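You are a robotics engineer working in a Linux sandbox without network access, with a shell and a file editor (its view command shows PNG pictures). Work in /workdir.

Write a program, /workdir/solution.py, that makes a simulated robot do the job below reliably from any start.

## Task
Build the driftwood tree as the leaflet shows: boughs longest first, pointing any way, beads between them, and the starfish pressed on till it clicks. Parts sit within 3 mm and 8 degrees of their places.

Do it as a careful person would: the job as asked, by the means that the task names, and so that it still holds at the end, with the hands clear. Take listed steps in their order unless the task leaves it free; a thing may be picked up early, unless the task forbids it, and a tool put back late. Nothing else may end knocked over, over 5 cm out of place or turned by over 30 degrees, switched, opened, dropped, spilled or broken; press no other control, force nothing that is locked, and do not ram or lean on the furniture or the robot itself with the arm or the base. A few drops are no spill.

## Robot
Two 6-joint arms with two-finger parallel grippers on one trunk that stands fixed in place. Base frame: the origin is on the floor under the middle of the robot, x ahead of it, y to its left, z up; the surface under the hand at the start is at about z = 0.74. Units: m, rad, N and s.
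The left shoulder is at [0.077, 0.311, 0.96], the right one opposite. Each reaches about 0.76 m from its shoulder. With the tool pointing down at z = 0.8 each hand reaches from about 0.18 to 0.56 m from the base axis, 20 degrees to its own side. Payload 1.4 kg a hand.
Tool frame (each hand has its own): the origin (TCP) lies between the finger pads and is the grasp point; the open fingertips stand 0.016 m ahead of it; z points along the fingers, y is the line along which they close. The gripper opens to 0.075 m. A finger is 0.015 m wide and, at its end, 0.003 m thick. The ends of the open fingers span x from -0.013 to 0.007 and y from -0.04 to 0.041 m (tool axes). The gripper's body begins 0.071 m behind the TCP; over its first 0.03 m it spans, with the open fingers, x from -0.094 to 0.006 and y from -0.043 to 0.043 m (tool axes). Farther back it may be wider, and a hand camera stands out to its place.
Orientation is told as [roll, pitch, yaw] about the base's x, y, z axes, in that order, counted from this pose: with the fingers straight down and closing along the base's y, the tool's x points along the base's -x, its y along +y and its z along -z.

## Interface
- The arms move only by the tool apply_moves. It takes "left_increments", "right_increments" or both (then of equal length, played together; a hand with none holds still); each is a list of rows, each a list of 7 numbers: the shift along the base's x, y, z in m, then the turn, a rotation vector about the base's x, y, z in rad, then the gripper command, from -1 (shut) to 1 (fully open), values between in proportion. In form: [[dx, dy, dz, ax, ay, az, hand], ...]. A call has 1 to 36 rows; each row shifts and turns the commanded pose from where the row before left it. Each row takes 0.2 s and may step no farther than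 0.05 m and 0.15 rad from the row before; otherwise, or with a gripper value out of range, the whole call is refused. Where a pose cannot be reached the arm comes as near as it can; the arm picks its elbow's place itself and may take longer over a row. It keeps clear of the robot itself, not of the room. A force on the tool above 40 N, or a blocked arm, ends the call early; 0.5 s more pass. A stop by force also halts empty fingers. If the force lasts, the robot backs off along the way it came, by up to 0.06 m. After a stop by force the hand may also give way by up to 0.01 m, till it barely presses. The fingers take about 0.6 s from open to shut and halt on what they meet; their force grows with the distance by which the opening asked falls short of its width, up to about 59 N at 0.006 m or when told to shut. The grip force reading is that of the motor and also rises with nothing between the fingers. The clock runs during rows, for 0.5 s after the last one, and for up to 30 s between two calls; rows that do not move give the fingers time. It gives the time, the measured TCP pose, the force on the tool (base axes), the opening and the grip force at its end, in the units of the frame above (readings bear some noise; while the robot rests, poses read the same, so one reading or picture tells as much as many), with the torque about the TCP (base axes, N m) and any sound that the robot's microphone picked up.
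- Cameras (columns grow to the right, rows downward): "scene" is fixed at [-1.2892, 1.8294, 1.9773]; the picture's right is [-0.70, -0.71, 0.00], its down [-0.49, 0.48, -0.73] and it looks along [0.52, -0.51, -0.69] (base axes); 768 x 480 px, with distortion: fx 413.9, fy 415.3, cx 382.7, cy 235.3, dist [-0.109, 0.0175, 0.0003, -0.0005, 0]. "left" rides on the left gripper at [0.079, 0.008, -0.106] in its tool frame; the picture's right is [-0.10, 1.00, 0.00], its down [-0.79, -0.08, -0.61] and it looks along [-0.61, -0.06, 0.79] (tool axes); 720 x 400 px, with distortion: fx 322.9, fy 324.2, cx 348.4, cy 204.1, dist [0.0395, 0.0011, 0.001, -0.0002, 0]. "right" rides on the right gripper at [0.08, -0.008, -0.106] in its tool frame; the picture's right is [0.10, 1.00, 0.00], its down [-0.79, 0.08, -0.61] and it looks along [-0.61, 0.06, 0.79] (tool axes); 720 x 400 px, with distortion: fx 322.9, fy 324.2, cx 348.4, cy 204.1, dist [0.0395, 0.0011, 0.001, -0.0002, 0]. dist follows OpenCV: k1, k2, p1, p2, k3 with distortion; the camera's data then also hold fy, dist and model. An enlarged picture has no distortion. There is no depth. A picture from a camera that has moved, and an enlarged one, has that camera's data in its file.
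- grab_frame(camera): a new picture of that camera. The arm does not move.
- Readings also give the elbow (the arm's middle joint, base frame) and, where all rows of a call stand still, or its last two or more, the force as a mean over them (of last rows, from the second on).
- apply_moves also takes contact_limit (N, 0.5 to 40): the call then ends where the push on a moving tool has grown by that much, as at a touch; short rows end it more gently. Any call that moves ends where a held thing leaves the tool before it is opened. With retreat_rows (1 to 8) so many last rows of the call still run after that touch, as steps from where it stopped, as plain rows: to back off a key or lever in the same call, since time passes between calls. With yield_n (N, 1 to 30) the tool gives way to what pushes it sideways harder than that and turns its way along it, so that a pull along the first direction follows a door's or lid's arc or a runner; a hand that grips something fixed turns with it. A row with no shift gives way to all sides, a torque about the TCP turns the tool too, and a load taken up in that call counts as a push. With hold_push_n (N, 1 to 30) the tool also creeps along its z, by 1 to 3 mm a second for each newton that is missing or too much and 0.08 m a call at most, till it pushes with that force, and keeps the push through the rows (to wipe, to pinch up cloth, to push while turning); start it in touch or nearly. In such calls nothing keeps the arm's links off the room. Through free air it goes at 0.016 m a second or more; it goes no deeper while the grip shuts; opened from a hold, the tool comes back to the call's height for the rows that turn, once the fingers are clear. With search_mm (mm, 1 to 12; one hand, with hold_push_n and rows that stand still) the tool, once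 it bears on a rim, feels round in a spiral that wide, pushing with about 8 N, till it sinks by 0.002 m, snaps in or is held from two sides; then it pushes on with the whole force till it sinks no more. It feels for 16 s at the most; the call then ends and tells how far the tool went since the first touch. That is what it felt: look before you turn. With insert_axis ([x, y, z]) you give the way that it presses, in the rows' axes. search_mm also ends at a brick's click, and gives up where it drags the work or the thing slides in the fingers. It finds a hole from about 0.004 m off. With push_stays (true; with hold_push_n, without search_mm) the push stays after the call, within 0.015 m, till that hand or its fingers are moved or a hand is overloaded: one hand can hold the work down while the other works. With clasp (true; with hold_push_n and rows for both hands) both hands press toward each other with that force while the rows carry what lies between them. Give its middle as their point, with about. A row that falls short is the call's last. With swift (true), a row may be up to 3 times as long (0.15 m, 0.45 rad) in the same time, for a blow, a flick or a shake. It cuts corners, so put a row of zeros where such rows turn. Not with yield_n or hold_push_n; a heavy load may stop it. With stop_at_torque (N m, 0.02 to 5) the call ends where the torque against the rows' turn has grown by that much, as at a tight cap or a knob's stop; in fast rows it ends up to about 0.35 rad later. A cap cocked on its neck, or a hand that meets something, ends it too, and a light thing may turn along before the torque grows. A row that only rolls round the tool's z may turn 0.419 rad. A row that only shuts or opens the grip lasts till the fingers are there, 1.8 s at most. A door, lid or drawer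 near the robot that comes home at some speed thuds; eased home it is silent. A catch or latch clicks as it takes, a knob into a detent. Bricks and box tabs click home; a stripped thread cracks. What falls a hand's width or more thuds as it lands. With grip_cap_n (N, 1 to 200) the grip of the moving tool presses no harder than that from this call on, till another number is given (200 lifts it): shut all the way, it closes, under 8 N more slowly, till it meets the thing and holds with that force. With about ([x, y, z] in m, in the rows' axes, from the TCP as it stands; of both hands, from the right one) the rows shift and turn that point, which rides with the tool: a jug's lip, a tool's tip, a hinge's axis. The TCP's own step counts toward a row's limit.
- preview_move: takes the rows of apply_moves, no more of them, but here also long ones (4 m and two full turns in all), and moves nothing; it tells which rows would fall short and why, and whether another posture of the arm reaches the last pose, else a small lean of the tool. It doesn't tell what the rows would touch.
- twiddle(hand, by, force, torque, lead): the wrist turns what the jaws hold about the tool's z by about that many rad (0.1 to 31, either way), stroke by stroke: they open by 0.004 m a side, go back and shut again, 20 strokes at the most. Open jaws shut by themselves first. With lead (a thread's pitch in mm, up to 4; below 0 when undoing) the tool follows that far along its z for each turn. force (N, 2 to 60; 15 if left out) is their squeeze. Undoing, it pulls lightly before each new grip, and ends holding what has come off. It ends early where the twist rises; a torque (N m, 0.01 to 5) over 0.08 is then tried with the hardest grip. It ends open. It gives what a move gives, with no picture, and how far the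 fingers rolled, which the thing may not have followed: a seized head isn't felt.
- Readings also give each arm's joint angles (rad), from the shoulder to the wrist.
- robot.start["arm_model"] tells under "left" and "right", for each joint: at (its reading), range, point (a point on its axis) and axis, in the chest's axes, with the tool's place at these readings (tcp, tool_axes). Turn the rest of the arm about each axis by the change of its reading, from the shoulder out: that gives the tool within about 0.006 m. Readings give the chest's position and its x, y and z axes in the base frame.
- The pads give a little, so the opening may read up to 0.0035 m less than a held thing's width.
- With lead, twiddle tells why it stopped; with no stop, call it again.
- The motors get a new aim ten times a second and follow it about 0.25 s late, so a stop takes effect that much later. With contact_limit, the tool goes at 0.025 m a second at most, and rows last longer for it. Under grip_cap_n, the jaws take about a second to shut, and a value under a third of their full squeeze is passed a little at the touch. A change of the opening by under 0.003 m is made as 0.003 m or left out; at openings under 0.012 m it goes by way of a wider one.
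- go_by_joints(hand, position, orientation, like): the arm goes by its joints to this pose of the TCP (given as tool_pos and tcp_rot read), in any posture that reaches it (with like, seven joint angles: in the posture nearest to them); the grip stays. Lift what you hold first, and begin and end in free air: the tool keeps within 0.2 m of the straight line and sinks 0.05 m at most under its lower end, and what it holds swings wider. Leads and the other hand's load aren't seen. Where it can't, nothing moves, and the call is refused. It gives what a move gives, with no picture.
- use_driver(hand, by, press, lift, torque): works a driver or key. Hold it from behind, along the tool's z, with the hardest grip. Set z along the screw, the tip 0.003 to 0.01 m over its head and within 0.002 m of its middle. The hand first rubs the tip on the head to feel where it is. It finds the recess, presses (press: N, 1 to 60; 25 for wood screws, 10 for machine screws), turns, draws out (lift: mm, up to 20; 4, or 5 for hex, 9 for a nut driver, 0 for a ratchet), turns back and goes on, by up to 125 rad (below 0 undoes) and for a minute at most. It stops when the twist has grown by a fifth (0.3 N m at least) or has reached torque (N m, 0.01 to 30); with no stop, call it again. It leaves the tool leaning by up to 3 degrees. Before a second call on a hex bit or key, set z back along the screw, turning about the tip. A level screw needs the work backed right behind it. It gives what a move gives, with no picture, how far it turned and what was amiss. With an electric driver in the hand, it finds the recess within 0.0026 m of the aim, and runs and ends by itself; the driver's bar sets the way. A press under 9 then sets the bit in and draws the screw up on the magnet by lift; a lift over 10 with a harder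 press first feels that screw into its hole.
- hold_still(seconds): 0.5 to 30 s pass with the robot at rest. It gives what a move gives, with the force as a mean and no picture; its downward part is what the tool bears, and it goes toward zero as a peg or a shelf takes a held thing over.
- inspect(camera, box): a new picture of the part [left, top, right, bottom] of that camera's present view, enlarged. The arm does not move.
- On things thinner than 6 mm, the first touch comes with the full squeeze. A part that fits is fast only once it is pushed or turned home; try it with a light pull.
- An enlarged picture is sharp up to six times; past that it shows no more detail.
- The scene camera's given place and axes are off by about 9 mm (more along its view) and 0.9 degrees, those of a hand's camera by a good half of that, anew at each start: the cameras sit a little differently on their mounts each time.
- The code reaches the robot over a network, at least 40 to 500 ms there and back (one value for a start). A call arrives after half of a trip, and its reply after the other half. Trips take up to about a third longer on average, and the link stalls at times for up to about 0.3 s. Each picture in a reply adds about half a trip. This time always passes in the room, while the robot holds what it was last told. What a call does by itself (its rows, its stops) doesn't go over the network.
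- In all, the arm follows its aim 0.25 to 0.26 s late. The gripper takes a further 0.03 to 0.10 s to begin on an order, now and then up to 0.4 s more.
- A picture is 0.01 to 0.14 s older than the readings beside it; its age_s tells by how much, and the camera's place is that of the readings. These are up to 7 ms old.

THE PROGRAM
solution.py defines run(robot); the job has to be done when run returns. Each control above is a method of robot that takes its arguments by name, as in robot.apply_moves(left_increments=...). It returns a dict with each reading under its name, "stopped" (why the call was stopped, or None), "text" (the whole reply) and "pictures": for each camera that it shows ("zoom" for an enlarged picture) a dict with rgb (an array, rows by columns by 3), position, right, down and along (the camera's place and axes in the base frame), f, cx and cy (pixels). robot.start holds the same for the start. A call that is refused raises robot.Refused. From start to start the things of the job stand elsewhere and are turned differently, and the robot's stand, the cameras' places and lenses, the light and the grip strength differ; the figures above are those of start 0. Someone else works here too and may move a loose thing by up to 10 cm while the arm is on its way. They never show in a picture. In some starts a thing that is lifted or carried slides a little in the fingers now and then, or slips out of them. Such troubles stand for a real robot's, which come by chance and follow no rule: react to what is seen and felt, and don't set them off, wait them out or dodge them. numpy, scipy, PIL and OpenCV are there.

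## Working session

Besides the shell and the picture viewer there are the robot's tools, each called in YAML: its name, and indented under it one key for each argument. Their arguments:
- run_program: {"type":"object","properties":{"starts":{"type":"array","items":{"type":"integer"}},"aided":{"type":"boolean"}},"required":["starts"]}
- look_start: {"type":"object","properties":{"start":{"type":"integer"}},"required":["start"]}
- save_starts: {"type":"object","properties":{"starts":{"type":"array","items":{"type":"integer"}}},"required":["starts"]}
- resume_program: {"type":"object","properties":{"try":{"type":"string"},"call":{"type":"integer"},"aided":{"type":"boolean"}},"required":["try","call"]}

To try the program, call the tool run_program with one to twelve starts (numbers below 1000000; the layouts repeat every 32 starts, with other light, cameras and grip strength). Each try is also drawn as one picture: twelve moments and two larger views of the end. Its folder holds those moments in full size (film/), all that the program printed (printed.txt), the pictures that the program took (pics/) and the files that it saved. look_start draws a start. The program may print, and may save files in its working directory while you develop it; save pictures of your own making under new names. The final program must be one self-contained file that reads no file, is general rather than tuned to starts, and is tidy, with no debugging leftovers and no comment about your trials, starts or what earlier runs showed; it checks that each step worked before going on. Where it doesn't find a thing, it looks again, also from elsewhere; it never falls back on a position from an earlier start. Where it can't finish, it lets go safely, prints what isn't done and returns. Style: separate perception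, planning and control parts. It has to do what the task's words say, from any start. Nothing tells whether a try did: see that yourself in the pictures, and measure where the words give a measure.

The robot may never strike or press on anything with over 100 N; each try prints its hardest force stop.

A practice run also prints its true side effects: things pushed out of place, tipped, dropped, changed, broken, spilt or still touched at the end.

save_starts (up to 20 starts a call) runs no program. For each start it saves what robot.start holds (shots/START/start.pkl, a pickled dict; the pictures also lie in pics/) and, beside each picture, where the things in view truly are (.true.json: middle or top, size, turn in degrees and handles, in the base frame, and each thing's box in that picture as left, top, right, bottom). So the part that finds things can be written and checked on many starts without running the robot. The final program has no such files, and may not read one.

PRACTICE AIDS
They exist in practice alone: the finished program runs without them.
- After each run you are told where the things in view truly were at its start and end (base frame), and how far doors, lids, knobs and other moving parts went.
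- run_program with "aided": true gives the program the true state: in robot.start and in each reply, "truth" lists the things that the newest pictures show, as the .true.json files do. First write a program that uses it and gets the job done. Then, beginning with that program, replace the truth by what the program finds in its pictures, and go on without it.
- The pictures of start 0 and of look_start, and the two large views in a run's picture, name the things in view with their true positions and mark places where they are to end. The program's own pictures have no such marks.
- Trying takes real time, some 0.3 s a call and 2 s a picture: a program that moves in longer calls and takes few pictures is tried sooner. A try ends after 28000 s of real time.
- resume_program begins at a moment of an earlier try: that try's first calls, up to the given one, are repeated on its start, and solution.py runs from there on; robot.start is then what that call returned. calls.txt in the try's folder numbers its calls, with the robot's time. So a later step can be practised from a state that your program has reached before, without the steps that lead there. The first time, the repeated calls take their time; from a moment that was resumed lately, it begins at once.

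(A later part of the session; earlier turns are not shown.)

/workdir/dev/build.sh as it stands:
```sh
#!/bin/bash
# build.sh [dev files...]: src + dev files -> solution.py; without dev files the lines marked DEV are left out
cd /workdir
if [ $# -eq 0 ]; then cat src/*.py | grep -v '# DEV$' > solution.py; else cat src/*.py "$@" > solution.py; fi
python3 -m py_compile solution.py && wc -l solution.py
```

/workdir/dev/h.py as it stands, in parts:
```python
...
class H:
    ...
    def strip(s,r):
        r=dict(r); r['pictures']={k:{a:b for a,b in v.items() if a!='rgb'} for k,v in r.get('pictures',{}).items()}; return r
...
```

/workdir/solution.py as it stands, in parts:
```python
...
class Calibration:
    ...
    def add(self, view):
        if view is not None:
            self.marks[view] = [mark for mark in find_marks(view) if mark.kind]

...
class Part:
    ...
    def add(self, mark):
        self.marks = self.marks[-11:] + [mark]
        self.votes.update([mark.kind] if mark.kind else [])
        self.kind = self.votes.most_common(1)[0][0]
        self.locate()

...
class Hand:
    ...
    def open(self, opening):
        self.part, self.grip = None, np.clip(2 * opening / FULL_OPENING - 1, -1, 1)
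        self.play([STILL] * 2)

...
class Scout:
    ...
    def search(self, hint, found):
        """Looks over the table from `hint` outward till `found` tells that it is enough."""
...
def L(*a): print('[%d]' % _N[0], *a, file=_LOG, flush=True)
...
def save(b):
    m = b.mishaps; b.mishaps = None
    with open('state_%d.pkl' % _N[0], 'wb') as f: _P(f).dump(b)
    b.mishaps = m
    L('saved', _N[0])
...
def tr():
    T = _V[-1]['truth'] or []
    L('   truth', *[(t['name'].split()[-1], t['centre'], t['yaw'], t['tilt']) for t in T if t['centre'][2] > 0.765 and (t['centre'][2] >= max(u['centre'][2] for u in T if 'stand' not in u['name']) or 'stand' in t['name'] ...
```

```bash
cd /workdir; cat src/g_control.py src/i_job.py
```

```text
# ======================================================================================
# Control
# ======================================================================================

GENTLE, BRISK = 0.002, 0.007  # by how much one row's step may differ from the step before
STILL = np.zeros(6)
FEELING = 3.0  # the force with which a hand feels for what it is to press
GOOD_GRIPS = {"bough": (0.018, 0.03), "star": (0.03, 0.052), "star's arm": (0.006, 0.016), "bead": (0.0203, 0.027)}  # openings


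def eased(poses, pace):
    """Poses along the same way, one for each row, whose steps grow and shrink smoothly."""
    shifts = [b.p - a.p for a, b in zip(poses, poses[1:])]
    spins = [turn_between(a.R, b.R) for a, b in zip(poses, poses[1:])]
    ends = np.cumsum([0] + [max(np.linalg.norm(shift), 0.25 * np.linalg.norm(spin), 1e-6) for shift, spin in zip(shifts, spins)])
    count = int(np.pi * max(np.sqrt(ends[-1] / 2 / pace), ends[-1] / 0.07)) + 1
    stations = np.interp(ends[-1] * (1 - np.cos(np.arange(1, count + 1) * np.pi / count)) / 2, ends, np.arange(len(ends)))
    pieces = np.minimum(stations.astype(int), len(shifts) - 1)
    return [Pose(poses[i].p + shifts[i] * share, turn(spins[i] * share) @ poses[i].R) for i, share in zip(pieces, stations - pieces)]


class Hand:
    """Moves one arm, works its fingers and takes its camera's pictures. Poses are true poses."""

    def __init__(self, robot, side):
        self.robot, self.side = robot, side
        self.arm = Arm(robot.start, side)
        self.other = None
        self.grip = 1.0
        self.part = None
        self.held = None  # the pose of that part in the tool's frame
        self.trail = collections.deque(maxlen=5)  # where its latest legs through free air began
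        self._note(robot.start)

    def _note(self, reply):
        self.reply, self.reading = reply, read_pose(reply, self.side)
        self.joints = np.array(reply[self.side + "_joint angles"])[Arm.JOINTS]
        self.opening = reply[self.side + "_gripper_width"]
        self.force = np.array(reply[self.side + "_contact_force"])

    @property
    def pose(self):
        return self.arm.true_pose(self.reading, self.joints)

    @property
    def shape(self):
        if self.part is None:
            return Shape(self.arm, self.opening)
        balls = self.part.balls()
        return Shape(self.arm, self.opening, [np.column_stack([self.held @ balls[:, :3], balls[:, 3]])])

    @property
    def mouth(self):
        """The lower end of the held part's hole, in the tool's frame."""
        return self.held @ (-UP * self.part.height)

    @property
    def holds_well(self):
        is_by_arm = self.part.kind == "star" and self.held.inverse().p[2] > 0
        least, most = GOOD_GRIPS.get("star's arm" if is_by_arm else self.part.kind, GOOD_GRIPS["bead"])
        return least < self.opening < most

    @property
    def emptied(self):
        """Whether the fingers have lost the part that they had."""
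        return self.part is not None and self.opening < 0.004

    def _send(self, steps, **options):
        rows = [[*map(float, step), float(self.grip)] for step in steps]
        reply = self.robot.apply_moves(**{self.side + "_increments": rows}, **options)
        self._note(reply)
        self.other._note(reply)
        for hand in (self, self.other):
            if hand.emptied:
                raise Setback(f"the {hand.part.kind} has slipped out of the {hand.side} hand")
        return not (reply["stopped"] or "out of reach" in reply["text"])

    def play(self, steps, **options):
        """Plays shifts and turns. Tells whether they ran to their end."""
        ran = all(self._send(steps[first:first + 36], **options) for first in range(0, len(steps), 36))
        if not ran and self.part and not self.holds_well:
            self._send([STILL] * 3)  # a stop halts the fingers too; if they are empty, they close now
        return ran

    def follow(self, *legs, pace=GENTLE, **options):
        """Goes through the poses of each leg, and comes softly to rest at its end."""
        start = self.pose
        here, steps = self.arm.reading_at(start), []
        for leg in legs:
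            for pose in eased([start, *leg], pace):
                for there in here.way_to(self.arm.reading_at(pose), 0.048, 0.145):
                    steps.append(np.r_[there.p - here.p, turn_between(here.R, there.R)])
                    here = there
            start = leg[-1]
        return self.play(steps + [STILL] * (1 if pace <= GENTLE else 3), **options)

    def move(self, goal, **options):
        return self.follow([goal], **options)

    def arrive(self, goal, tolerance, tries=4, leeway=0.0, **options):
        """Moves to `goal`, and takes up what the soft joints have left of the way. It may be stopped within `leeway` of it."""
        for _ in range(tries):
            near = abs(goal.p - self.pose.p) < tolerance
            if near.all() and np.linalg.norm(turn_between(self.pose.R, goal.R)) < 1.2 * DEG:
                return
            if not self.move(goal.shifted(UP * (self.pose.p - goal.p) * near), **options):
                if np.linalg.norm(goal.p - self.pose.p) < leeway:
                    return
                raise Setback(f"the {self.side} hand was stopped on its way")

    def withdraw(self):
        """Draws the fingers back along their length, less far where the arm cannot fold any more."""
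        poses = [self.pose.shifted(-self.pose.R[:, 2] * back) for back in (0.05, 0.04, 0.03, 0.02)]
        self.move(next((pose for pose in poses if self.arm.slack(pose) > 0), poses[-1]))

    def wiggle(self, goal):
        """Keeps the downward push, and goes twice round a small circle over `goal` to free what sticks."""
        middle = goal.shifted(UP * (self.pose.p - goal.p))
        circle = [middle.shifted(0.0035 * level(facing(goal) + angle)) for angle in np.arange(4, 21) * 45 * DEG]
        return self.follow(circle + [middle], pace=GENTLE / 6)

    def _bear_down(self, anchor, pushes):
        """Goes through these downward pushes, one a row. The joints give way under them, so they are aimed past their places.
        What the tool has strayed sideways or turned from the reading `anchor` is taken up."""
        aims = [self.arm.chain(self.joints + self.arm.lag_under(self.joints, -UP * push))[0] for push in pushes]
        strayed = np.r_[(anchor.p - self.reading.p) * [1, 1, 0], turn_between(self.reading.R, anchor.R)]
        steps = [np.r_[b.p - a.p, turn_between(a.R, b.R)] + strayed / (len(aims) - 1) for a, b in zip(aims, aims[1:])]
        return self.play(steps + [STILL])

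    def press(self, force):
        """Feels whether the tool rests on something. If so, presses down on that and lets up again.
        Tells whether it has been borne, and whether something clicked."""
        anchor = self.reading
        push = FEELING if self._bear_down(anchor, np.linspace(0, FEELING, 4)) else 0.0
        if anchor.p[2] - self.reading.p[2] > 0.015:
            return False, False
        is_let_up = self._bear_down(anchor, np.r_[np.linspace(push, force, 10), force, np.linspace(force, 0, 10)])
        clicked = any(sound in self.reply["text"] for sound in ("click", "snap"))
        if not is_let_up and self.force[2] > FEELING:
            self._bear_down(anchor, np.linspace(self.force[2], 0, 10))
        return True, clicked

    def open(self, opening):
        self.part, self.grip = None, np.clip(2 * opening / FULL_OPENING - 1, -1, 1)
        self.play([STILL] * 2)

    def close_on(self, part, force):
        self.grip = -1.0
        self.play([STILL] * 2, grip_cap_n=force)
        self.part, self.held = part, self.pose.inverse() @ part.pose

    def look(self, points=None):
        """A picture that takes in these points, or all that the camera sees."""
        low, high = np.zeros(2), self.arm.frame_size
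        if points is not None:
            local = (self.pose @ self.arm.mount).local(points)
            pixels = local[:, :2] / np.maximum(local[:, 2:], 0.02) * self.arm.lens[0] + self.arm.lens[1:]
            low = np.clip(pixels.min(0), 0, self.arm.frame_size - [120, 66])
            high = np.clip(pixels.max(0), low + [120, 66], self.arm.frame_size)
        reply = self.robot.inspect(camera=self.side, box=[int(edge) for edge in (*low, *high)])
        view = View(reply["pictures"]["zoom"], self.arm, self.joints, self.opening)
        self.reading = view.reading
        return view


class Crew:
    """Takes the two hands through free air, one at a time."""

    def __init__(self, robot, bench):
        self.bench = bench
        self.hands = left, right = [Hand(robot, side) for side in SIDES]
        left.other, right.other = right, left
        self.arms = [hand.arm for hand in self.hands]

    def hand_of(self, arm):
        return self.hands[self.arms.index(arm)]

    def nearest_first(self, place):
        """The hands that are free."""
        return sorted((hand for hand in self.hands if hand.part is None), key=lambda hand: np.linalg.norm(place - hand.arm.shoulder))

    def _travel(self, hand, goal):
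        """Tells whether there was a free way."""
        blocks = hand.other.shape.blocks(hand.other.pose, 0.02)
        if clearance(hand.shape.at(goal), blocks) < 0.025:
            return False
        legs = plan_route(hand.shape, hand.pose, goal, blocks + self.bench.blocks(rod_margin=0.02), hand.trail)
        if legs is None:
            return False
        hand.trail.extend([hand.pose] + [leg[-1] for leg in legs[:-1]])
        arrived = hand.follow(*legs, pace=BRISK / 2 if hand.part else BRISK)
        if hand.reply["stopped"]:
            raise Setback(f"the {hand.side} arm was stopped on its way")
        return arrived

    def reach(self, hand, goal):
        """Takes a hand to `goal` if there is a way. The other one makes room if it has to and is free."""
        return self._travel(hand, goal) or (hand.other.part is None and self._travel(hand.other, rest_pose(hand.other.side))
                                            and self._travel(hand, goal))

    def go(self, hand, goal):
        if not self.reach(hand, goal):
            raise Setback(f"the {hand.side} hand has no free way")

    def park(self, hand):
        if np.linalg.norm(hand.pose.p - rest_pose(hand.side).p) > 0.02:
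            self.go(hand, rest_pose(hand.side))

    def look_at(self, hand, target, half, heading, elevation, distance):
        """A view of the box round `target`; None if the hand cannot get to a place for it."""
        blocks = self.bench.blocks(rod_margin=0.02) + (hand.other.shape.blocks(hand.other.pose, 0.04) if hand.other.part else [])
        pose = viewpoint(hand.arm, target, heading, elevation, distance, blocks)
        if pose is None or not self.reach(hand, pose):
            return None
        return hand.look(corners(target, half))


# ======================================================================================
# The job
# ======================================================================================

TRIES = 14  # for each step
PRESSES = (20, 25, 30)  # the forces with which the starfish is pressed, one after the other
SQUEEZES = {"bough": 60, "star": 15, "bead": 20}


class Builder:
    def __init__(self, robot):
        self.mishaps = (Setback, robot.Refused, np.linalg.LinAlgError)
        self.bench = Bench()
        self.crew = Crew(robot, self.bench)
        self.scout = Scout(self.crew)
        self.last_seen = WORK_MIDDLE  # where a part that has gone missing was last
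        self.surveyed = self.clicked = False

    # ---- choosing a part ----

    def choose(self):
        """A plan for the next part, or for one that has to be moved first."""
        bench = self.bench
        wanted = bench.wanted()
        for part in [part for part in bench.parts if not part.certain and (part in wanted or part.kind == "star")]:
            self.scout.examine(part)
        if not bench.wanted() and not self.scout.search(self.last_seen, bench.wanted):
            raise Setback(f"the next {bench.next_kind} is not to be found")
        plan = plan_next(self.crew.arms, bench)
        if plan is None:
            places = np.array([part.pose.p for part in bench.wanted()])
            for part in bench.parts:
                part.failures.clear()
            for part in [part for part in bench.parts if np.linalg.norm(places - part.pose.p, axis=1).min() < 0.12]:
                self.scout.examine(part)
            raise Setback(f"the next {bench.next_kind} cannot be taken as it lies")
        if not plan.part.certain:
            self.scout.examine(plan.part)
            return self.choose()
        return plan

    # ---- taking it, and laying it down ----

    def confirm(self, part, view):
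        self.last_seen = part.pose.p
        if not self.scout.sight(part, view):
            part.certain = False
            raise Setback(f"the {part.kind} is not where it was")

    def take(self, hand, plan):
        bench, part, grasp = self.bench, plan.part, plan.grasp
        hand.open(approach_opening(part))
        part.marks = []
        view = (self.scout.look_down_on(hand, part, facing(part.pose @ grasp))
                or self.scout.look_down_on(hand, part, ahead_of(hand, part.pose.p)))
        if view is not None:
            self.confirm(part, view)
        self.crew.go(hand, before_grasp(part.pose @ grasp))
        self.confirm(part, hand.look(corners(part.pose.p, [0.045, 0.045, 0.008])))
        is_due = part in bench.wanted() or not plan.on_rod
        if not (is_due and can_reach(hand.arm, part, part.pose, grasp, shrunk(bench.blocks([part]), 0.002))):
            raise Setback(f"the {part.kind} does not lie as it seemed")
        tool = part.pose @ grasp
        part.certain = False
        hand.arrive(tool.shifted(UP * 0.022), np.array([0.0015, 0.0015, 0.006]), 3)
        hand.arrive(tool, 0.001, 3, leeway=0.004, contact_limit=8)
        hand.close_on(part, SQUEEZES.get(part.kind, SQUEEZES["bead"]))
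        hand.held = Pose(hand.held.p * [1, 0, 1], hand.held.R)
        if not hand.holds_well:
            hand.open(approach_opening(part))
            raise Setback(f"the fingers have no good grip on the {part.kind}")
        bench.parts.remove(part)
        if part.kind == "bough":
            bench.vacated.append((part.pose.p - UP * part.height, bearing(part.pose.R[:, 0])))
        hand.move(hand.pose.shifted(UP * APPROACH))

    def lay_down(self, hand, goal):
        part, tool = hand.part, goal @ hand.held.inverse()
        self.crew.go(hand, tool.shifted(UP * APPROACH))
        hand.arrive(tool.shifted(UP * 0.015), np.array([0.003, 0.003, 0.006]), 2)
        hand.move(tool.shifted(-UP * 0.002), contact_limit=5)
        if hand.pose.p[2] > tool.p[2] + 0.012 and goal is not part.pose:
            raise Setback(f"the {part.kind} does not get down to the table")
        part.pose, part.floor = goal, part.floor + goal.p[2] - part.pose.p[2]
        part.rests.append(goal)
        self.bench.parts.append(part)
        hand.open(approach_opening(part))
        hand.move(before_grasp(hand.pose))

    # ---- on the rod ----

    def line_up(self, hand, axes):
        """Moves the held part till its hole is just over the rod's tip. Gives the tool's pose at which the two would meet."""
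        tip = self.bench.tip
        for attempt in range(6):
            if hand.part.kind == "star" and attempt < 3:
                self.scout.gauge_lean(hand)
                axes = righted(hand.arm, axes, hand.held, hand.mouth, self.bench)
            self.scout.gauge(hand)
            offset = hand.pose @ hand.mouth - tip
            L('offset', offset * 1e3); tr()  # DEV
            meeting = Pose.placing(hand.mouth, tip, axes)
            is_over = np.linalg.norm(offset[:2]) < 0.0013 + 0.0002 * attempt and 0.002 < offset[2] < 2 * HOVER
            if is_over and hand.pose.is_near(meeting, np.inf, 2.5 * DEG):
                return meeting
            hand.arrive(meeting.shifted(UP * HOVER), np.array([0.0007, 0.0007, 0.004]), 2)
        raise Setback(f"the {hand.part.kind} cannot be lined up with the rod")

    @staticmethod
    def lower(hand, goal):
        """Tells whether the hand has got down to `goal`. If not, it no longer pushes."""
        ran = hand.move(goal, contact_limit=6, pace=GENTLE / 2)
        if ran and hand.pose.p[2] > goal.p[2] + 0.007:
            L('wiggle', (hand.pose.p - goal.p) * 1e3)  # DEV
            ran = hand.wiggle(goal)
        lag = hand.pose.p - goal.p
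        L('lower', lag * 1e3)  # DEV
        if ran and np.linalg.norm(lag) > 0.009:
            hand.move(hand.pose.shifted(UP * lag[2]))
        return np.linalg.norm(lag) <= 0.009

    def thread(self, hand, goal):
        bench, part, grasp = self.bench, hand.part, hand.held.inverse()
        meeting = Pose.placing(hand.mouth, bench.tip, (goal @ grasp).R)
        fall = free_fall(hand.arm, part, grasp, goal, bench, bench.blocks())
        self.crew.go(hand, meeting.shifted(UP * 3 * HOVER))
        for _ in range(2):
            hand.arrive(meeting.shifted(UP * 1.5 * HOVER), np.array([0.002, 0.002, 0.004]), 2)
            meeting = self.line_up(hand, meeting.R)
            if self.lower(hand, meeting.shifted(-UP * ENTRY)) or self.is_on_rod(hand) and not hand.holds_well:
                break
        else:
            hand.arrive(meeting.shifted(UP * 2 * HOVER), 0.004)
            raise Setback(f"the {part.kind} does not go on the rod")
        self.crew.park(hand.other)
        depth = max(bench.tip[2] - (goal.p[2] - part.height) - fall, ENTRY)
        for stage in np.linspace(ENTRY, depth, int((depth - ENTRY) / 0.04 + 1.95))[1:]:
            if not self.lower(hand, meeting.shifted(-UP * stage)):
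                break
        self.let_go(hand)

    def is_on_rod(self, hand):
        mouth = hand.pose @ hand.mouth
        return np.linalg.norm((mouth - self.bench.tip)[:2]) < 0.02 and mouth[2] < self.bench.tip[2] - 0.006

    def let_go(self, hand):
        """Opens the fingers, and sees whether what they had has become a part of the tree or where else it is."""
        bench, part, pose = self.bench, hand.part, hand.pose @ hand.held
        self.last_seen = pose.p
        hand.open(approach_opening(part))
        hand.withdraw()
        if np.linalg.norm((pose.p - bench.tip)[:2]) < 0.03:
            seat = ROD_TOP - STAR_SEAT if part.kind == "star" else bench.seat
            part.pose = Pose(bench.rod(seat + part.height), turn(UP * bearing(pose.R[:, 0])))
            bench.tree.append(part)
            if part.kind == "star" or self.scout.stack_reaches(hand, bench.seat, part.height / 2):
                return
            bench.tree.pop()
        count = sum(other.kind == part.kind for other in bench.parts)
        self.scout.search(pose.p, lambda: sum(other.kind == part.kind for other in bench.parts) > count)

    def press_star(self):
        """Presses on the starfish's shoulders, harder each time, till it clicks."""
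        bench, star = self.bench, self.bench.tree[-1]
        hand = self.crew.hand_of(plan_press(self.crew.arms, star, bench.blocks([star]))[0])
        self.crew.park(hand.other)
        seen = self.scout.star_on_rod(hand, star)
        tool = plan_press([hand.arm], star, bench.blocks([star]))[1]
        above, tolerance = tool.shifted(UP * 0.012), np.array([0.001, 0.001, 0.005])
        hand.open(STRADDLE)
        self.crew.go(hand, before_press(tool))
        hand.arrive(above, tolerance, 3)
        for force in PRESSES:
            hand.move(tool.shifted(-UP * 0.004))
            borne, self.clicked = hand.press(force)
            L('press', force, borne, self.clicked)  # DEV
            hand.arrive(above, tolerance * [3, 3, 1], 3)
            if self.clicked or not borne:
                break
        hand.move(before_press(tool))
        if not (self.clicked or borne or seen):
            bench.tree.pop()
        if not self.clicked:
            raise Setback("the starfish has not clicked home")

    # ---- the whole ----

    def free_hands(self):
        """Puts down what the hands still hold after a setback."""
        for hand in self.crew.hands:
            if hand.part and (hand.emptied or self.is_on_rod(hand)):
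                self.let_go(hand)
            elif hand.part:
                self.lay_down(hand, hand.part.pose)
            elif hand.pose.p[2] < BOARD_Z + APPROACH:
                hand.move(hand.pose.shifted(UP * APPROACH))

    def carry_out(self, plan):
        hand = self.crew.hand_of(plan.arm)
        try:
            self.take(hand, plan)
            (self.thread if plan.on_rod else self.lay_down)(hand, plan.goal)
        except Setback:
            plan.part.failures += [(plan.arm, pose @ plan.grasp) for pose in (plan.part.pose, plan.goal)]
            raise

    def step(self):
        self.free_hands()
        if not self.surveyed:
            self.scout.survey()
            self.surveyed = True
            self.bench.sort_boughs(); inventory(self); save(self)  # DEV
        elif len(self.bench.tree) == len(ORDER):
            self.press_star()
        elif not self.bench.tip_certain:
            self.scout.locate_rod()
        else:
            plan = self.choose()
            L('plan', len(self.bench.tree), plan.part.kind, '%.3f' % plan.part.length, plan.part.pose.p, plan.arm.side, plan.on_rod, plan.grasp.p)  # DEV
            self.carry_out(plan)

    def attempt(self, action):
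        try:
            action()
        except self.mishaps as mishap:
            print(f"With {len(self.bench.tree)} parts on the rod: {mishap}.")
            L('SETBACK', mishap)  # DEV

    def build(self):
        tries = collections.Counter()
        while not self.clicked and tries[len(self.bench.tree)] < TRIES:
            tries[len(self.bench.tree)] += 1
            self.attempt(self.step)

    def clear_away(self):
        self.attempt(self.free_hands)
        for hand in self.crew.hands if self.bench.tip is not None else ():
            self.attempt(functools.partial(self.crew.park, hand))


def run(robot):
    builder = Builder(robot)
    builder.build()
    builder.clear_away()
    if builder.clicked:
        print("The tree is built, and the starfish has clicked home.")
    else:
        print("Not done:", *(f"{kind}," for kind in ORDER[len(builder.bench.tree):]), "pressing the starfish home.")
```

```bash
cd /workdir; cat dev/dry.sh; timeout 500 dev/dry.sh 0 4 2>&1 | tail -20
```

```text
#!/bin/bash
# dry.sh from to
cd /workdir; export OMP_NUM_THREADS=1
python3 dev/dry.py "range($1,$2,2)" > /tmp/a.txt 2>&1 &  python3 dev/dry.py "range($1+1,$2,2)" > /tmp/b.txt 2>&1; wait; cat /tmp/a.txt /tmp/b.txt | sort -n | cut -c1-${W:-170}
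0 OK 34 47s (relay star@15) lean0
1 OK 34 52s (relay star@15)*2 lean0
2 OK 34 48s (relay star@15) lean0
3 OK 34 51s (relay star@15) lean0
```

```bash
cd /workdir; cat src/d_bench.py src/h_scout.py
```

```text
# ======================================================================================
# Perception: what lies where
# ======================================================================================

def floor_under(star):
    """The height of what a starfish with this pose lies on; the higher one where it lies across a board's edge."""
    socket = star @ np.array([SOCKET_RADIUS * level(angle) + UP * (SOCKET_SHOULDER - 0.002) for angle in np.arange(12) * 30 * DEG])
    arms = star @ np.insert(star_outline(0)[0], 0, 0, 1)
    height = max(socket[:, 2].min(), arms[:, 2].min() - STAR_THICKNESS / 2)
    return TABLE_Z if height < TABLE_Z + 0.0035 else BOARD_Z if height < BOARD_Z + 0.005 else height


@dataclass(eq=False)
class Part:
    """A loose part. For a bead or a bough, its frame has its origin at the top of the hole, and x along the bough."""
    kind: str
    pose: Pose
    floor: float = BOARD_Z
    length: float = 0.03
    certain: bool = False  # whether it has been seen well enough to know what it lies on
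    marks: list = field(default_factory=list)
    reaches: list = field(default_factory=list)
    votes: collections.Counter = field(default_factory=collections.Counter)  # for its kind
    rests: list = field(default_factory=list)  # the poses in which it has been laid down
    failures: list = field(default_factory=list)  # arms, and poses of their tools, with which it could not be moved

    @property
    def height(self):
        """From its origin down to where it bears on the part below it."""
        return -SOCKET_MOUTH if self.kind == "star" else height_of(self.kind)

    def is_shown_by(self, mark):
        return self.kind != "star" and mark.miss(self.pose.p) < (0.018 if mark.kind == self.kind else 0.008)

    def add(self, mark):
        self.marks = self.marks[-11:] + [mark]
        self.votes.update([mark.kind] if mark.kind else [])
        self.kind = self.votes.most_common(1)[0][0]
        self.locate()

    def find_floor(self):
        """Tells from where its marks cross what the part lies on, if they cross at a good angle."""
        slopes = np.array([ray[:2] / ray[2] for mark in self.marks for ray in [mark.view.rays(mark.pixel)]]).reshape(-1, 2)
        self.certain = any(mark.kind == self.kind for mark in self.marks) and np.linalg.norm(slopes[:, None] - slopes, axis=2).max() > 0.8
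        if self.certain:
            self.floor = crossing(self.marks)[2] - self.height
            self.floor = TABLE_Z if self.floor < (TABLE_Z + BOARD_Z) / 2 else BOARD_Z if self.floor < BOARD_Z + 0.0045 else self.floor
            self.locate()

    def locate(self):
        """Sets the part where its marks meet the height of its top."""
        place = crossing(self.marks, self.floor + self.height)
        heading = bearing(self.pose.R[:, 0])
        if self.kind == "bough":
            heading += wrap(bough_heading([mark.view for mark in self.marks], place) - heading, np.pi)
        self.pose = Pose(place, turn(UP * heading))

    def refit(self, view):
        """Tells whether a close view shows the starfish where it was, and then refines its pose."""
        seen, score = StarFit([view]).settle(self.pose)
        miss = np.linalg.norm(np.cross(unit(seen.p - view.camera.p), self.pose.p - view.camera.p))
        L('  refit %.2f miss %.1f' % (score, miss * 1e3))  # DEV
        if score < STAR_SHOWN or miss > 0.005:
            return False
        self.pose = self.pose.shifted(view.on_plane(view.project(seen @ STAR_GRIP), self.pose @ STAR_GRIP) - self.pose @ STAR_GRIP)
        return True

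    def balls(self):
        if self.kind == "star":
            arms = [row_of_balls(np.zeros(3), 0.03 * np.array([0, np.sin(angle), np.cos(angle)]), 0.006, 0.01)
                    for angle in np.arange(5) * 72 * DEG]
            return np.vstack(arms + [[0, 0, (SOCKET_MOUTH + SOCKET_SHOULDER) / 2, 0.014]])
        half = self.length / 2 - 0.012 if self.kind == "bough" else 0.0
        return row_of_balls([-half, 0, -self.height / 2], [half, 0, -self.height / 2], 0.013, 0.015)

    def blocks(self):
        if self.kind == "star":
            return [block(place, place, ball[3], 0, place[2] + ball[3] - 0.002) for ball in self.balls() for place in [self.pose @ ball[:3]]]
        half, radius = (self.length / 2 - 0.014, 0.016) if self.kind == "bough" else (0.0, BEAD_RADIUS)
        return [block(self.pose @ [-half, 0, 0], self.pose @ [half, 0, 0], radius, self.pose.p[2] - self.height, self.pose.p[2])]


class Bench:
    """The stand, the parts on its rod, and the loose parts."""

    def __init__(self):
        self.tip = None  # of the rod
        self.tip_certain = False
        self.tree = []
        self.parts = []
        self.vacated = []  # where boughs have lain, and their headings

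    def rod(self, height):
        return np.array([*self.tip[:2], height])

    def put_stand(self, place):
        self.tip = np.array([*place[:2], ROD_TOP])
        for part in self.tree:
            part.pose = Pose(self.rod(part.pose.p[2]), part.pose.R)

    @property
    def seat(self):
        """The height on which the next part comes to rest."""
        return STONE_Z + sum(part.height for part in self.tree)

    @property
    def bare_shaft(self):
        """How much of the rod under its cone can be counted on to show."""
        return np.clip(ROD_TOP - self.seat - 0.02, 0.004, 0.022)

    @property
    def next_kind(self):
        return ORDER[len(self.tree)]

    def blocks(self, without=(), rod_margin=0.0):
        leaflet = self.tip[0] + 0.3
        fixed = [*shrunk(TRUNK, 0.008),
                 block(self.tip, self.tip, 2.0, 0, TABLE_Z - 0.003),
                 block(self.tip, self.tip, STONE_RADIUS, 0, STONE_Z),
                 block(self.tip, self.tip, ROD_RADIUS + rod_margin, 0, self.tip[2] + rod_margin),
                 block([leaflet, -1], [leaflet, 1], 0.1, 0, 0.79),
                 block([leaflet, -1], [leaflet, 1], 0.08, 0, 0.95)]
        return fixed + [each for part in self.parts + self.tree if part not in without for each in part.blocks()]

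    def _misleading(self, mark):
        """Whether this mark lies on the stand or on the starfish."""
        places = [np.linspace(self.rod(STONE_Z - 0.005), self.rod(self.seat + 0.005), 40)]
        places += [part.pose @ part.balls()[:, :3] for part in self.parts if part.kind == "star"]
        return mark.miss(np.vstack(places)).min() < 0.012

    def note(self, view, marks):
        """Takes in what a view shows, and gives the parts that it shows."""
        shown = []
        for mark in sorted(marks, key=lambda mark: mark.kind is None):
            known = [part for part in self.parts if part not in shown and part.is_shown_by(mark)]
            part = min(known, key=lambda each: mark.miss(each.pose.p), default=None)
            if part is None and mark.kind and not self._misleading(mark):
                part = Part(mark.kind, Pose(mark.place(), np.eye(3)))
                self.parts.append(part)
            if part is not None:
                part.add(mark)
                shown.append(part)
        beads = [part.pose.p for part in self.parts if part.kind in BEAD_COLOURS]
        for part in shown:
            if part.kind == "bough" and view.grain(part.pose.p) < 0.002:
                part.reaches += bough_reaches(view, part.pose.p, bearing(part.pose.R[:, 0]), beads)
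        return shown

    def sort_boughs(self):
        """Gives each bough the length, of those that are still wanted, that suits its measured reaches."""
        boughs = [part for part in self.parts if part.kind == "bough" and part.reaches]
        lengths = np.array(BOUGH_LENGTHS[sum(part.kind == "bough" for part in self.tree):])
        misfits = np.array([(np.minimum(abs(2 * np.array(part.reaches)[:, None] - lengths), 0.018) - 0.012).sum(0)
                            for part in boughs]).reshape(len(boughs), len(lengths))
        for part in boughs:
            part.length = 2 * np.median(part.reaches)
        pairs = {lengths[j]: boughs[i] for i, j in zip(*optimize.linear_sum_assignment(np.minimum(misfits, 0))) if misfits[i, j] < 0}
        for length, part in pairs.items():
            part.length = length
        return pairs

    def wanted(self):
        """The loose parts that will do as the next one."""
        if self.next_kind == "bough":
            return [part for length, part in self.sort_boughs().items() if length == BOUGH_LENGTHS[len(self.tree) // 2]]
        return [part for part in self.parts if part.kind == self.next_kind]


# ======================================================================================
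# Looking about
# ======================================================================================

def outward(hand):
    return 1 if hand.side == "left" else -1


def ahead_of(hand, place):
    return bearing(place - hand.arm.shoulder)


class Scout:
    """Takes the hands' cameras to where they show what has to be known, and keeps the bench up to date."""

    def __init__(self, crew):
        self.crew, self.bench = crew, crew.bench

    def survey(self):
        """Looks over the table with both hands, and learns the arms' errors from what they see."""
        bench, calibration = self.bench, Calibration(self.crew.arms)
        for hand in self.crew.hands if bench.tip is not None else ():
            self.crew.park(hand)
        for hand in self.crew.hands:
            views = self._overview(hand)
            calibration.fit_mount(hand.arm, views)
            for view in views:
                calibration.add(view)
        stone = find_stone(list(calibration.marks))
        if stone is None:
            raise Setback("the stand is not to be seen")
        bench.put_stand(stone)
        for hand in self.crew.hands:
            self._survey_side(hand, calibration)
        calibration.fit(calibration.arms, ((0.014, 0.06), (0.006, 0.0)))
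        self._place_rod(calibration.rod_tips)
        star = find_star([view for view in calibration.marks if view.f < 1000], STAR_GLIMPSED)
        bench.parts = [] if star is None else [Part("star", star, floor_under(star))]
        for view, marks in sorted(calibration.marks.items(), key=lambda item: -item[0].f):
            bench.note(view, marks)
        for part in bench.parts[star is not None:]:
            part.find_floor()
        bench.parts = [part for part in bench.parts if part.kind == "star" or len(part.marks) > 1 and part.floor <= BOARD_Z]

    @staticmethod
    def _overview(hand):
        sense, views = outward(hand), []
        for x, y, z, heading, pitch in ((0.25, 0.33, 1.02, 22, 6), (0.25, 0.22, 1.02, 0, 4), (0.28, 0.25, 1.05, -28, 14),
                                        (0.31, 0.3, 1.05, -4, 24), (0.27, 0.38, 1.03, 5, 12)):
            goal = Pose(np.array([x, sense * y, z]), tool_axes(sense * heading * DEG, pitch * DEG))
            hand.follow(joint_way(hand.arm, hand.pose, goal), pace=BRISK)
            views.append(hand.look())
        return views

    def _survey_side(self, hand, calibration):
        sense, bench = outward(hand), self.bench
        places = [mark.place() for marks in calibration.marks.values() for mark in marks]
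        own, opposite = (np.median([place for place in places if way * (place - bench.tip)[1] > 0]
                                   or [np.array([bench.tip[0], bench.tip[1] + way * 0.22, BOARD_Z])], 0) for way in (sense, -sense))
        for x, y, heading, elevation, distance in ((-0.05, 0, 0, 70, 0.29), (0.03, 0.04, -25, 52, 0.27), (0.06, 0, 0, 50, 0.24),
                                                   (0.03, -0.03, 28, 50, 0.27), (-0.02, 0, 0, 30, 0.22), (-0.07, -0.1, -35, 50, 0.27)):
            calibration.add(self.crew.look_at(hand, own + [x, sense * y, 0], [0.12, 0.16, 0.005], sense * heading * DEG, elevation * DEG, distance))
        calibration.fit([hand.arm], ((0.014, 0.06), (0.008, 0.02)))
        stone = find_stone([view for view in calibration.marks if view.arm is hand.arm])
        if stone is not None:
            bench.put_stand(stone)
        target = opposite + [-0.03, sense * 0.04, 0]
        for elevation, distance in ((52, 0.27), (32, 0.22)):
            calibration.add(self.crew.look_at(hand, target, [0.11, 0.13, 0.005], ahead_of(hand, target), elevation * DEG, distance))
        calibration.rod_tips += self._rod_tip_marks(hand)
        calibration.fit([hand.arm], ((0.01, 0.03), (0.008, 0.0)))
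        self.crew.park(hand)

    # ---- loose parts ----

    def sight(self, part, view):
        """Updates a part from a close view, and tells whether that shows it."""
        if view is not None and part.kind == "star":
            return part.refit(view)
        return view is not None and part in self.bench.note(view, find_marks(view, part.pose.p, (0.14, 0.14)))

    def look_down_on(self, hand, part, heading, elevation=58 * DEG):
        half = part.length / 2 + 0.03 if part.kind == "bough" else 0.06
        return self.crew.look_at(hand, part.pose.p, [half, half, 0.005], heading, elevation, 0.2)

    def examine(self, part):
        """Looks at a part from several sides till its place is certain, and forgets it if it is not there."""
        for hand in self.crew.nearest_first(part.pose.p):
            views = (self.look_down_on(hand, part, ahead_of(hand, part.pose.p) + swing * DEG, elevation * DEG)
                     for swing, elevation in ((0, 58), (-30, 36), (30, 36), (-65, 40), (65, 40)))
            (self._place_star if part.kind == "star" else self._place_hole)(part, filter(None, views))
            if part.certain:
                return
        self.bench.parts.remove(part)

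    @staticmethod
    def _place_star(part, views):
        pose = find_star(list(itertools.islice(views, 3)), STAR_SHOWN, part.pose.p, (0.07, 0.07))
        part.certain = pose is not None
        if part.certain:
            part.pose, part.floor = pose, floor_under(pose)

    def _place_hole(self, part, views):
        part.marks = []
        for count, view in enumerate(views, 1):
            self.sight(part, view)
            part.find_floor()
            if count >= 3 and part.certain or count >= 2 and not part.marks:
                return

    def search(self, hint, found):
        """Looks over the table from `hint` outward till `found` tells that it is enough."""
        grid = [WORK_MIDDLE + [x, y, 0] for x in (-0.15, 0.0, 0.15) for y in np.arange(-3, 4) * 0.17]
        spots = [np.array([*hint[:2], BOARD_Z])] + sorted(grid, key=lambda spot: np.linalg.norm((spot - hint)[:2]))
        tours = [(index + 4 * rank, spot, rank) for index, spot in enumerate(spots) for rank in (0, 1, 2)]
        for _, spot, rank in sorted(tours, key=lambda tour: tour[0]):
            hands = self.crew.nearest_first(spot)
            hand = hands[-1] if rank == 1 and np.linalg.norm((spot - hands[-1].arm.shoulder)[:2]) < 0.68 else hands[0]
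            heading = ahead_of(hand, spot) + outward(hand) * (0, -20, 35)[rank] * DEG
            view = self.crew.look_at(hand, spot, [0.13, 0.15, 0.005], heading, (62, 50, 45)[rank] * DEG, 0.26)
            if view is None:
                continue
            shown = self.bench.note(view, find_marks(view, spot, (0.2, 0.22)))
            star = find_star([view], STAR_GLIMPSED, spot, (0.2, 0.22)) if self.bench.next_kind == "star" else None
            if star is not None:
                shown.append(Part("star", star, floor_under(star)))
                self.bench.parts.append(shown[-1])
            for part in shown:
                if not part.certain:
                    self.examine(part)
            if found():
                return True
        return False

    # ---- the rod ----

    def _rod_tip_marks(self, hand):
        tip, marks = self.bench.tip, []
        for swing, elevation in ((-45, 22), (-30, -22), (25, -22)):
            view = self.crew.look_at(hand, tip, [0.045] * 3, ahead_of(hand, tip) + outward(hand) * swing * DEG, elevation * DEG, 0.24)
            pixel = view and find_rod_tip(view, tip, 0.035, self.bench.bare_shaft)
            if pixel is not None:
                marks.append(Mark(view, pixel, "rod"))
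        return marks

    def _place_rod(self, marks):
        tip = agreed_rod_tip(marks)
        'L' in globals() and L('rod', tip, [round(mark.miss(tip) * 1e3, 1) for mark in marks if tip is not None])  # DEV
        if tip is None:
            raise Setback("the rod is not to be seen")
        self.bench.put_stand(tip)
        self.bench.tip_certain = True

    def locate_rod(self):
        """Finds the stand anew, for it may have been moved."""
        views, place = [], self.bench.rod(STONE_Z)
        for hand in self.crew.hands:
            views.append(self.crew.look_at(hand, place, [0.2, 0.22, 0.005], ahead_of(hand, place), 55 * DEG, 0.38))
            self.crew.park(hand)
        stone = find_stone(list(filter(None, views))) if any(views) else None
        if stone is not None and np.linalg.norm((stone - place)[:2]) > 0.025:
            self.bench.put_stand(stone)
        self._place_rod([mark for hand in self.crew.hands for mark in self._rod_tip_marks(hand)])

    def star_on_rod(self, hand, star):
        """Tells whether a view shows the starfish on the rod, and then refines its pose."""
        view = self.crew.look_at(hand, star.pose.p, [0.05] * 3, ahead_of(hand, star.pose.p), -20 * DEG, 0.22)
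        pose = view and find_upright_star(view, star.pose)
        star.pose = pose or star.pose
        return pose is not None

    def stack_reaches(self, hand, expected, tolerance):
        """Whether the parts on the rod are seen to reach up to this height."""
        tip = self.bench.tip
        low = min(expected + 0.008, tip[2] - ROD_CONE - 0.008)
        high = min(expected + 0.04, tip[2] - ROD_CONE)
        grain = bearing([part for part in self.bench.tree if part.kind == "bough"][-1].pose.R[:, 0])
        ways = [(eye, ahead_of(eye, tip) + swing * DEG) for eye in (hand, hand.other) for swing in (0, 25, -25, 45, -45)]
        votes = []
        for eye, heading in sorted(ways, key=lambda way: abs(np.sin(way[1] - grain)) < 0.55):
            view = self.crew.look_at(eye, self.bench.rod(expected + 0.005), [0.025, 0.025, 0.035], heading, 28 * DEG, 0.22)
            sight = view and RodSight(view, tip, low, high, 0.012)
            if sight and sight.found:
                top = sight.foot(expected - 0.028)
                L('stack', len(self.bench.tree), round((top - expected) * 1e3, 1)); tr()  # DEV
                votes.append(top > expected - tolerance)
                if votes in ([True], [False, False]) or len(votes) == 3:
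                    break
        return bool(votes) and votes[-1]

    @staticmethod
    def gauge_lean(hand):
        """Learns from a hand's own camera how the starfish has turned in its fingers."""
        guess = hand.pose @ hand.held
        pose, score = StarFit([hand.look(corners(guess.p, [0.042] * 3))]).near(guess)
        L('  lean %.2f' % score, turn_between(guess.R, pose.R) @ guess.R / DEG, pose.R[2, :2] / DEG); tr()  # DEV
        if score > STAR_SHOWN:
            hand.held = Pose.placing(UP * SOCKET_MOUTH, hand.mouth, hand.pose.R.T @ pose.R)

    def _gauge(self, hand):
        """What the other hand sees, from below, of the rod's tip and of the hole over it: directions,
        with how far along them the hole is from where it is thought to be. None unless both show."""
        tip, watcher = self.bench.tip, hand.other
        way = hand.pose @ hand.mouth - tip
        view = watcher.look(np.vstack([corners(tip, [0.025] * 3), corners(hand.pose @ hand.held.p, [hand.part.height] * 3)]))
        tip_pixel = find_rod_tip(view, tip, 0.02, self.bench.bare_shaft)
        if tip_pixel is None:
            return None
        seen_tip = view.on_plane(tip_pixel, tip, view.rays(tip_pixel))
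        pixel = find_slanted_hole(view, seen_tip + way, 0.016)
        if pixel is None:
            return None
        right = unit(np.cross(view.rays(pixel), UP))
        measures = [(axis, axis @ (view.camera.p - seen_tip - way)) for axis in (right, 0.6 * np.cross(right, view.rays(pixel)))]
        _V[-1]['dots']=[(pixel,(0,0,255)),(tip_pixel,(255,0,0))]; L('  gauge',watcher.side,'hd %.0f'%(bearing(view.rays(pixel))/DEG),'tip off',((seen_tip-tip)*1e3).round(1),'way',(way*1e3).round(1),'m %.1f %.1f'%(measures[0][1]*1e3,measures[1][1]*1e3/.6))  # DEV
        return measures

    def gauge(self, hand):
        """Learns from two sides where the hole of the part that hovers over the rod is."""
        watcher, sightings = hand.other, []
        posts = watch_posts(watcher.arm, self.bench.tip, self.bench.blocks(rod_margin=0.02) + hand.shape.blocks(hand.pose, 0.05))
        posts = sorted(posts, key=lambda post: abs(abs(wrap(facing(post) - facing(hand.pose))) - 85 * DEG))[:8]
        posts.sort(key=facing)
        if posts and np.linalg.norm(posts[-1].p - watcher.pose.p) < np.linalg.norm(posts[0].p - watcher.pose.p):
            posts.reverse()
        for index in (0, -1, 1, -2, 2, -3, 3, -4)[:len(posts)]:
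            if np.linalg.norm(posts[index].p - watcher.pose.p) > 0.02 and not self.crew.reach(watcher, posts[index]):
                continue
            sighting = self._gauge(hand)
            if sighting is None:
                continue
            for earlier in sightings:
                error = solve_offset(earlier + sighting)
                if error is not None:
                    hand.held = hand.held.shifted(error @ hand.pose.R)
                    return
            sightings.append(sighting)
        self.bench.tip_certain = False
        raise Setback(f"the {hand.part.kind}'s hole and the rod are not to be seen together")
```

```bash
cd /workdir; grep -H "With " runs/04[58]_*/printed.txt | cut -c1-170; dev/build.sh; python3 - <<'E'
import ast,re,collections
s=open('/workdir/solution.py').read()
t=ast.parse(s)
names=collections.Counter(re.findall(r'[A-Za-z_][A-Za-z_0-9]*',s))
defs=set()
for n in ast.walk(t):
    if isinstance(n,(ast.FunctionDef,ast.ClassDef)): defs.add(n.name)
    elif isinstance(n,ast.Name) and isinstance(n.ctx,ast.Store): defs.add(n.id)
    elif isinstance(n,ast.Attribute) and isinstance(n.ctx,ast.Store): defs.add(n.attr)
    elif isinstance(n,ast.arg): defs.add(n.arg)
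    elif isinstance(n,ast.alias): defs.add((n.asname or n.name))
print('once only:',[d for d in defs if names[d]<2])
print('long lines:',sum(len(l)>140 for l in s.split('\n')), max(len(l) for l in s.split('\n')))
for w in ('DEV','L(','tr()','truth','pickle','open(','_V','save('):
    print(w,[l.strip()[:70] for l in s.split('\n') if re.search(r'(?<![A-Za-z_.])'+re.escape(w),l)][:4])
E
python3 -m pyflakes solution.py 2>&1 | head
```

```text
runs/045_start34/printed.txt:With 15 parts on the rod: the right arm was stopped on its way.
runs/045_start34/printed.txt:With 15 parts on the rod: the star has slipped out of the right hand.
runs/045_start41/printed.txt:With 15 parts on the rod: the star has slipped out of the left hand.
runs/045_start43/printed.txt:With 15 parts on the rod: the fingers have no good grip on the star.
runs/045_start43/printed.txt:With 15 parts on the rod: the fingers have no good grip on the star.
runs/045_start80/printed.txt:With 14 parts on the rod: the bough does not lie as it seemed.
runs/045_start80/printed.txt:With 15 parts on the rod: the fingers have no good grip on the star.
runs/048_start112/printed.txt:With 11 parts on the rod: the fingers have no good grip on the white.
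runs/048_start65/printed.txt:With 15 parts on the rod: the star has slipped out of the left hand.
runs/048_start65/printed.txt:With 15 parts on the rod: the starfish has not clicked home.
runs/048_start72/printed.txt:With 0 parts on the rod: the bough's hole and the rod are not to be seen together.
runs/048_start76/printed.txt:With 4 parts on the rod: the bough has slipped out of the left hand.
runs/048_start76/printed.txt:With 9 parts on the rod: the green is not where it was.
runs/048_start77/printed.txt:With 11 parts on the rod: the white's hole and the rod are not to be seen together.
2192 solution.py
once only: ['BOUGH_WIDTH', '__matmul__']
long lines: 7 167
DEV []
L( []
tr() []
truth []
pickle []
open( ['def open(self, opening):']
_V []
save( []
python3.13: No module named pyflakes
```

```bash
cd /workdir; grep -n BOUGH_WIDTH -r src dev/*.py | grep -v "^dev/sol_" | cut -c1-120; awk 'length>140 && !/# DEV$/ {print FILENAME": "FNR": "$0}' src/*.py
```

```text
src/a_base.py:39:BOUGH_WIDTH = 0.024
src/b_vheld.py: 39:             on, beside = (mean_over(strength, (down >= low) & (down < high) & (abs(sense * right - width - gap) < 0.00015)) for gap in (0, 0.0012))
src/b_vheld.py: 56:         core, inner, near, far = (np.hypot(right / (HOLE_RADIUS + gap), high / max(HOLE_RADIUS * squash + gap, 1e-4)) < 1 for gap in (-0.001, -0.0002, 0.0002, 0.0009))
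src/b_wstar.py: 35:         scores.append(np.mean([np.roll(facing[round(np.angle(normal) / (9 * DEG)) % 20], (-round(point.real / 0.002), -round(point.imag / 0.002)), (0, 1))
src/d_bench.py: 80:             return [block(place, place, ball[3], 0, place[2] + ball[3] - 0.002) for ball in self.balls() for place in [self.pose @ ball[:3]]]
src/f_moves.py: 170:     return [replace(part, pose=Pose(part.pose.p + [0.005 * sense, 0, 0], turn(UP * 8 * DEG * sense) @ part.pose.R @ turn(UP * roll * sense)))
src/f_moves.py: 182:         pose = lying_star(place + UP * 0.008, heading, 14 * DEG) if part.kind == "star" else Pose(place + UP * part.height, turn(UP * heading))
src/h_scout.py: 64:             calibration.add(self.crew.look_at(hand, own + [x, sense * y, 0], [0.12, 0.16, 0.005], sense * heading * DEG, elevation * DEG, distance))
```

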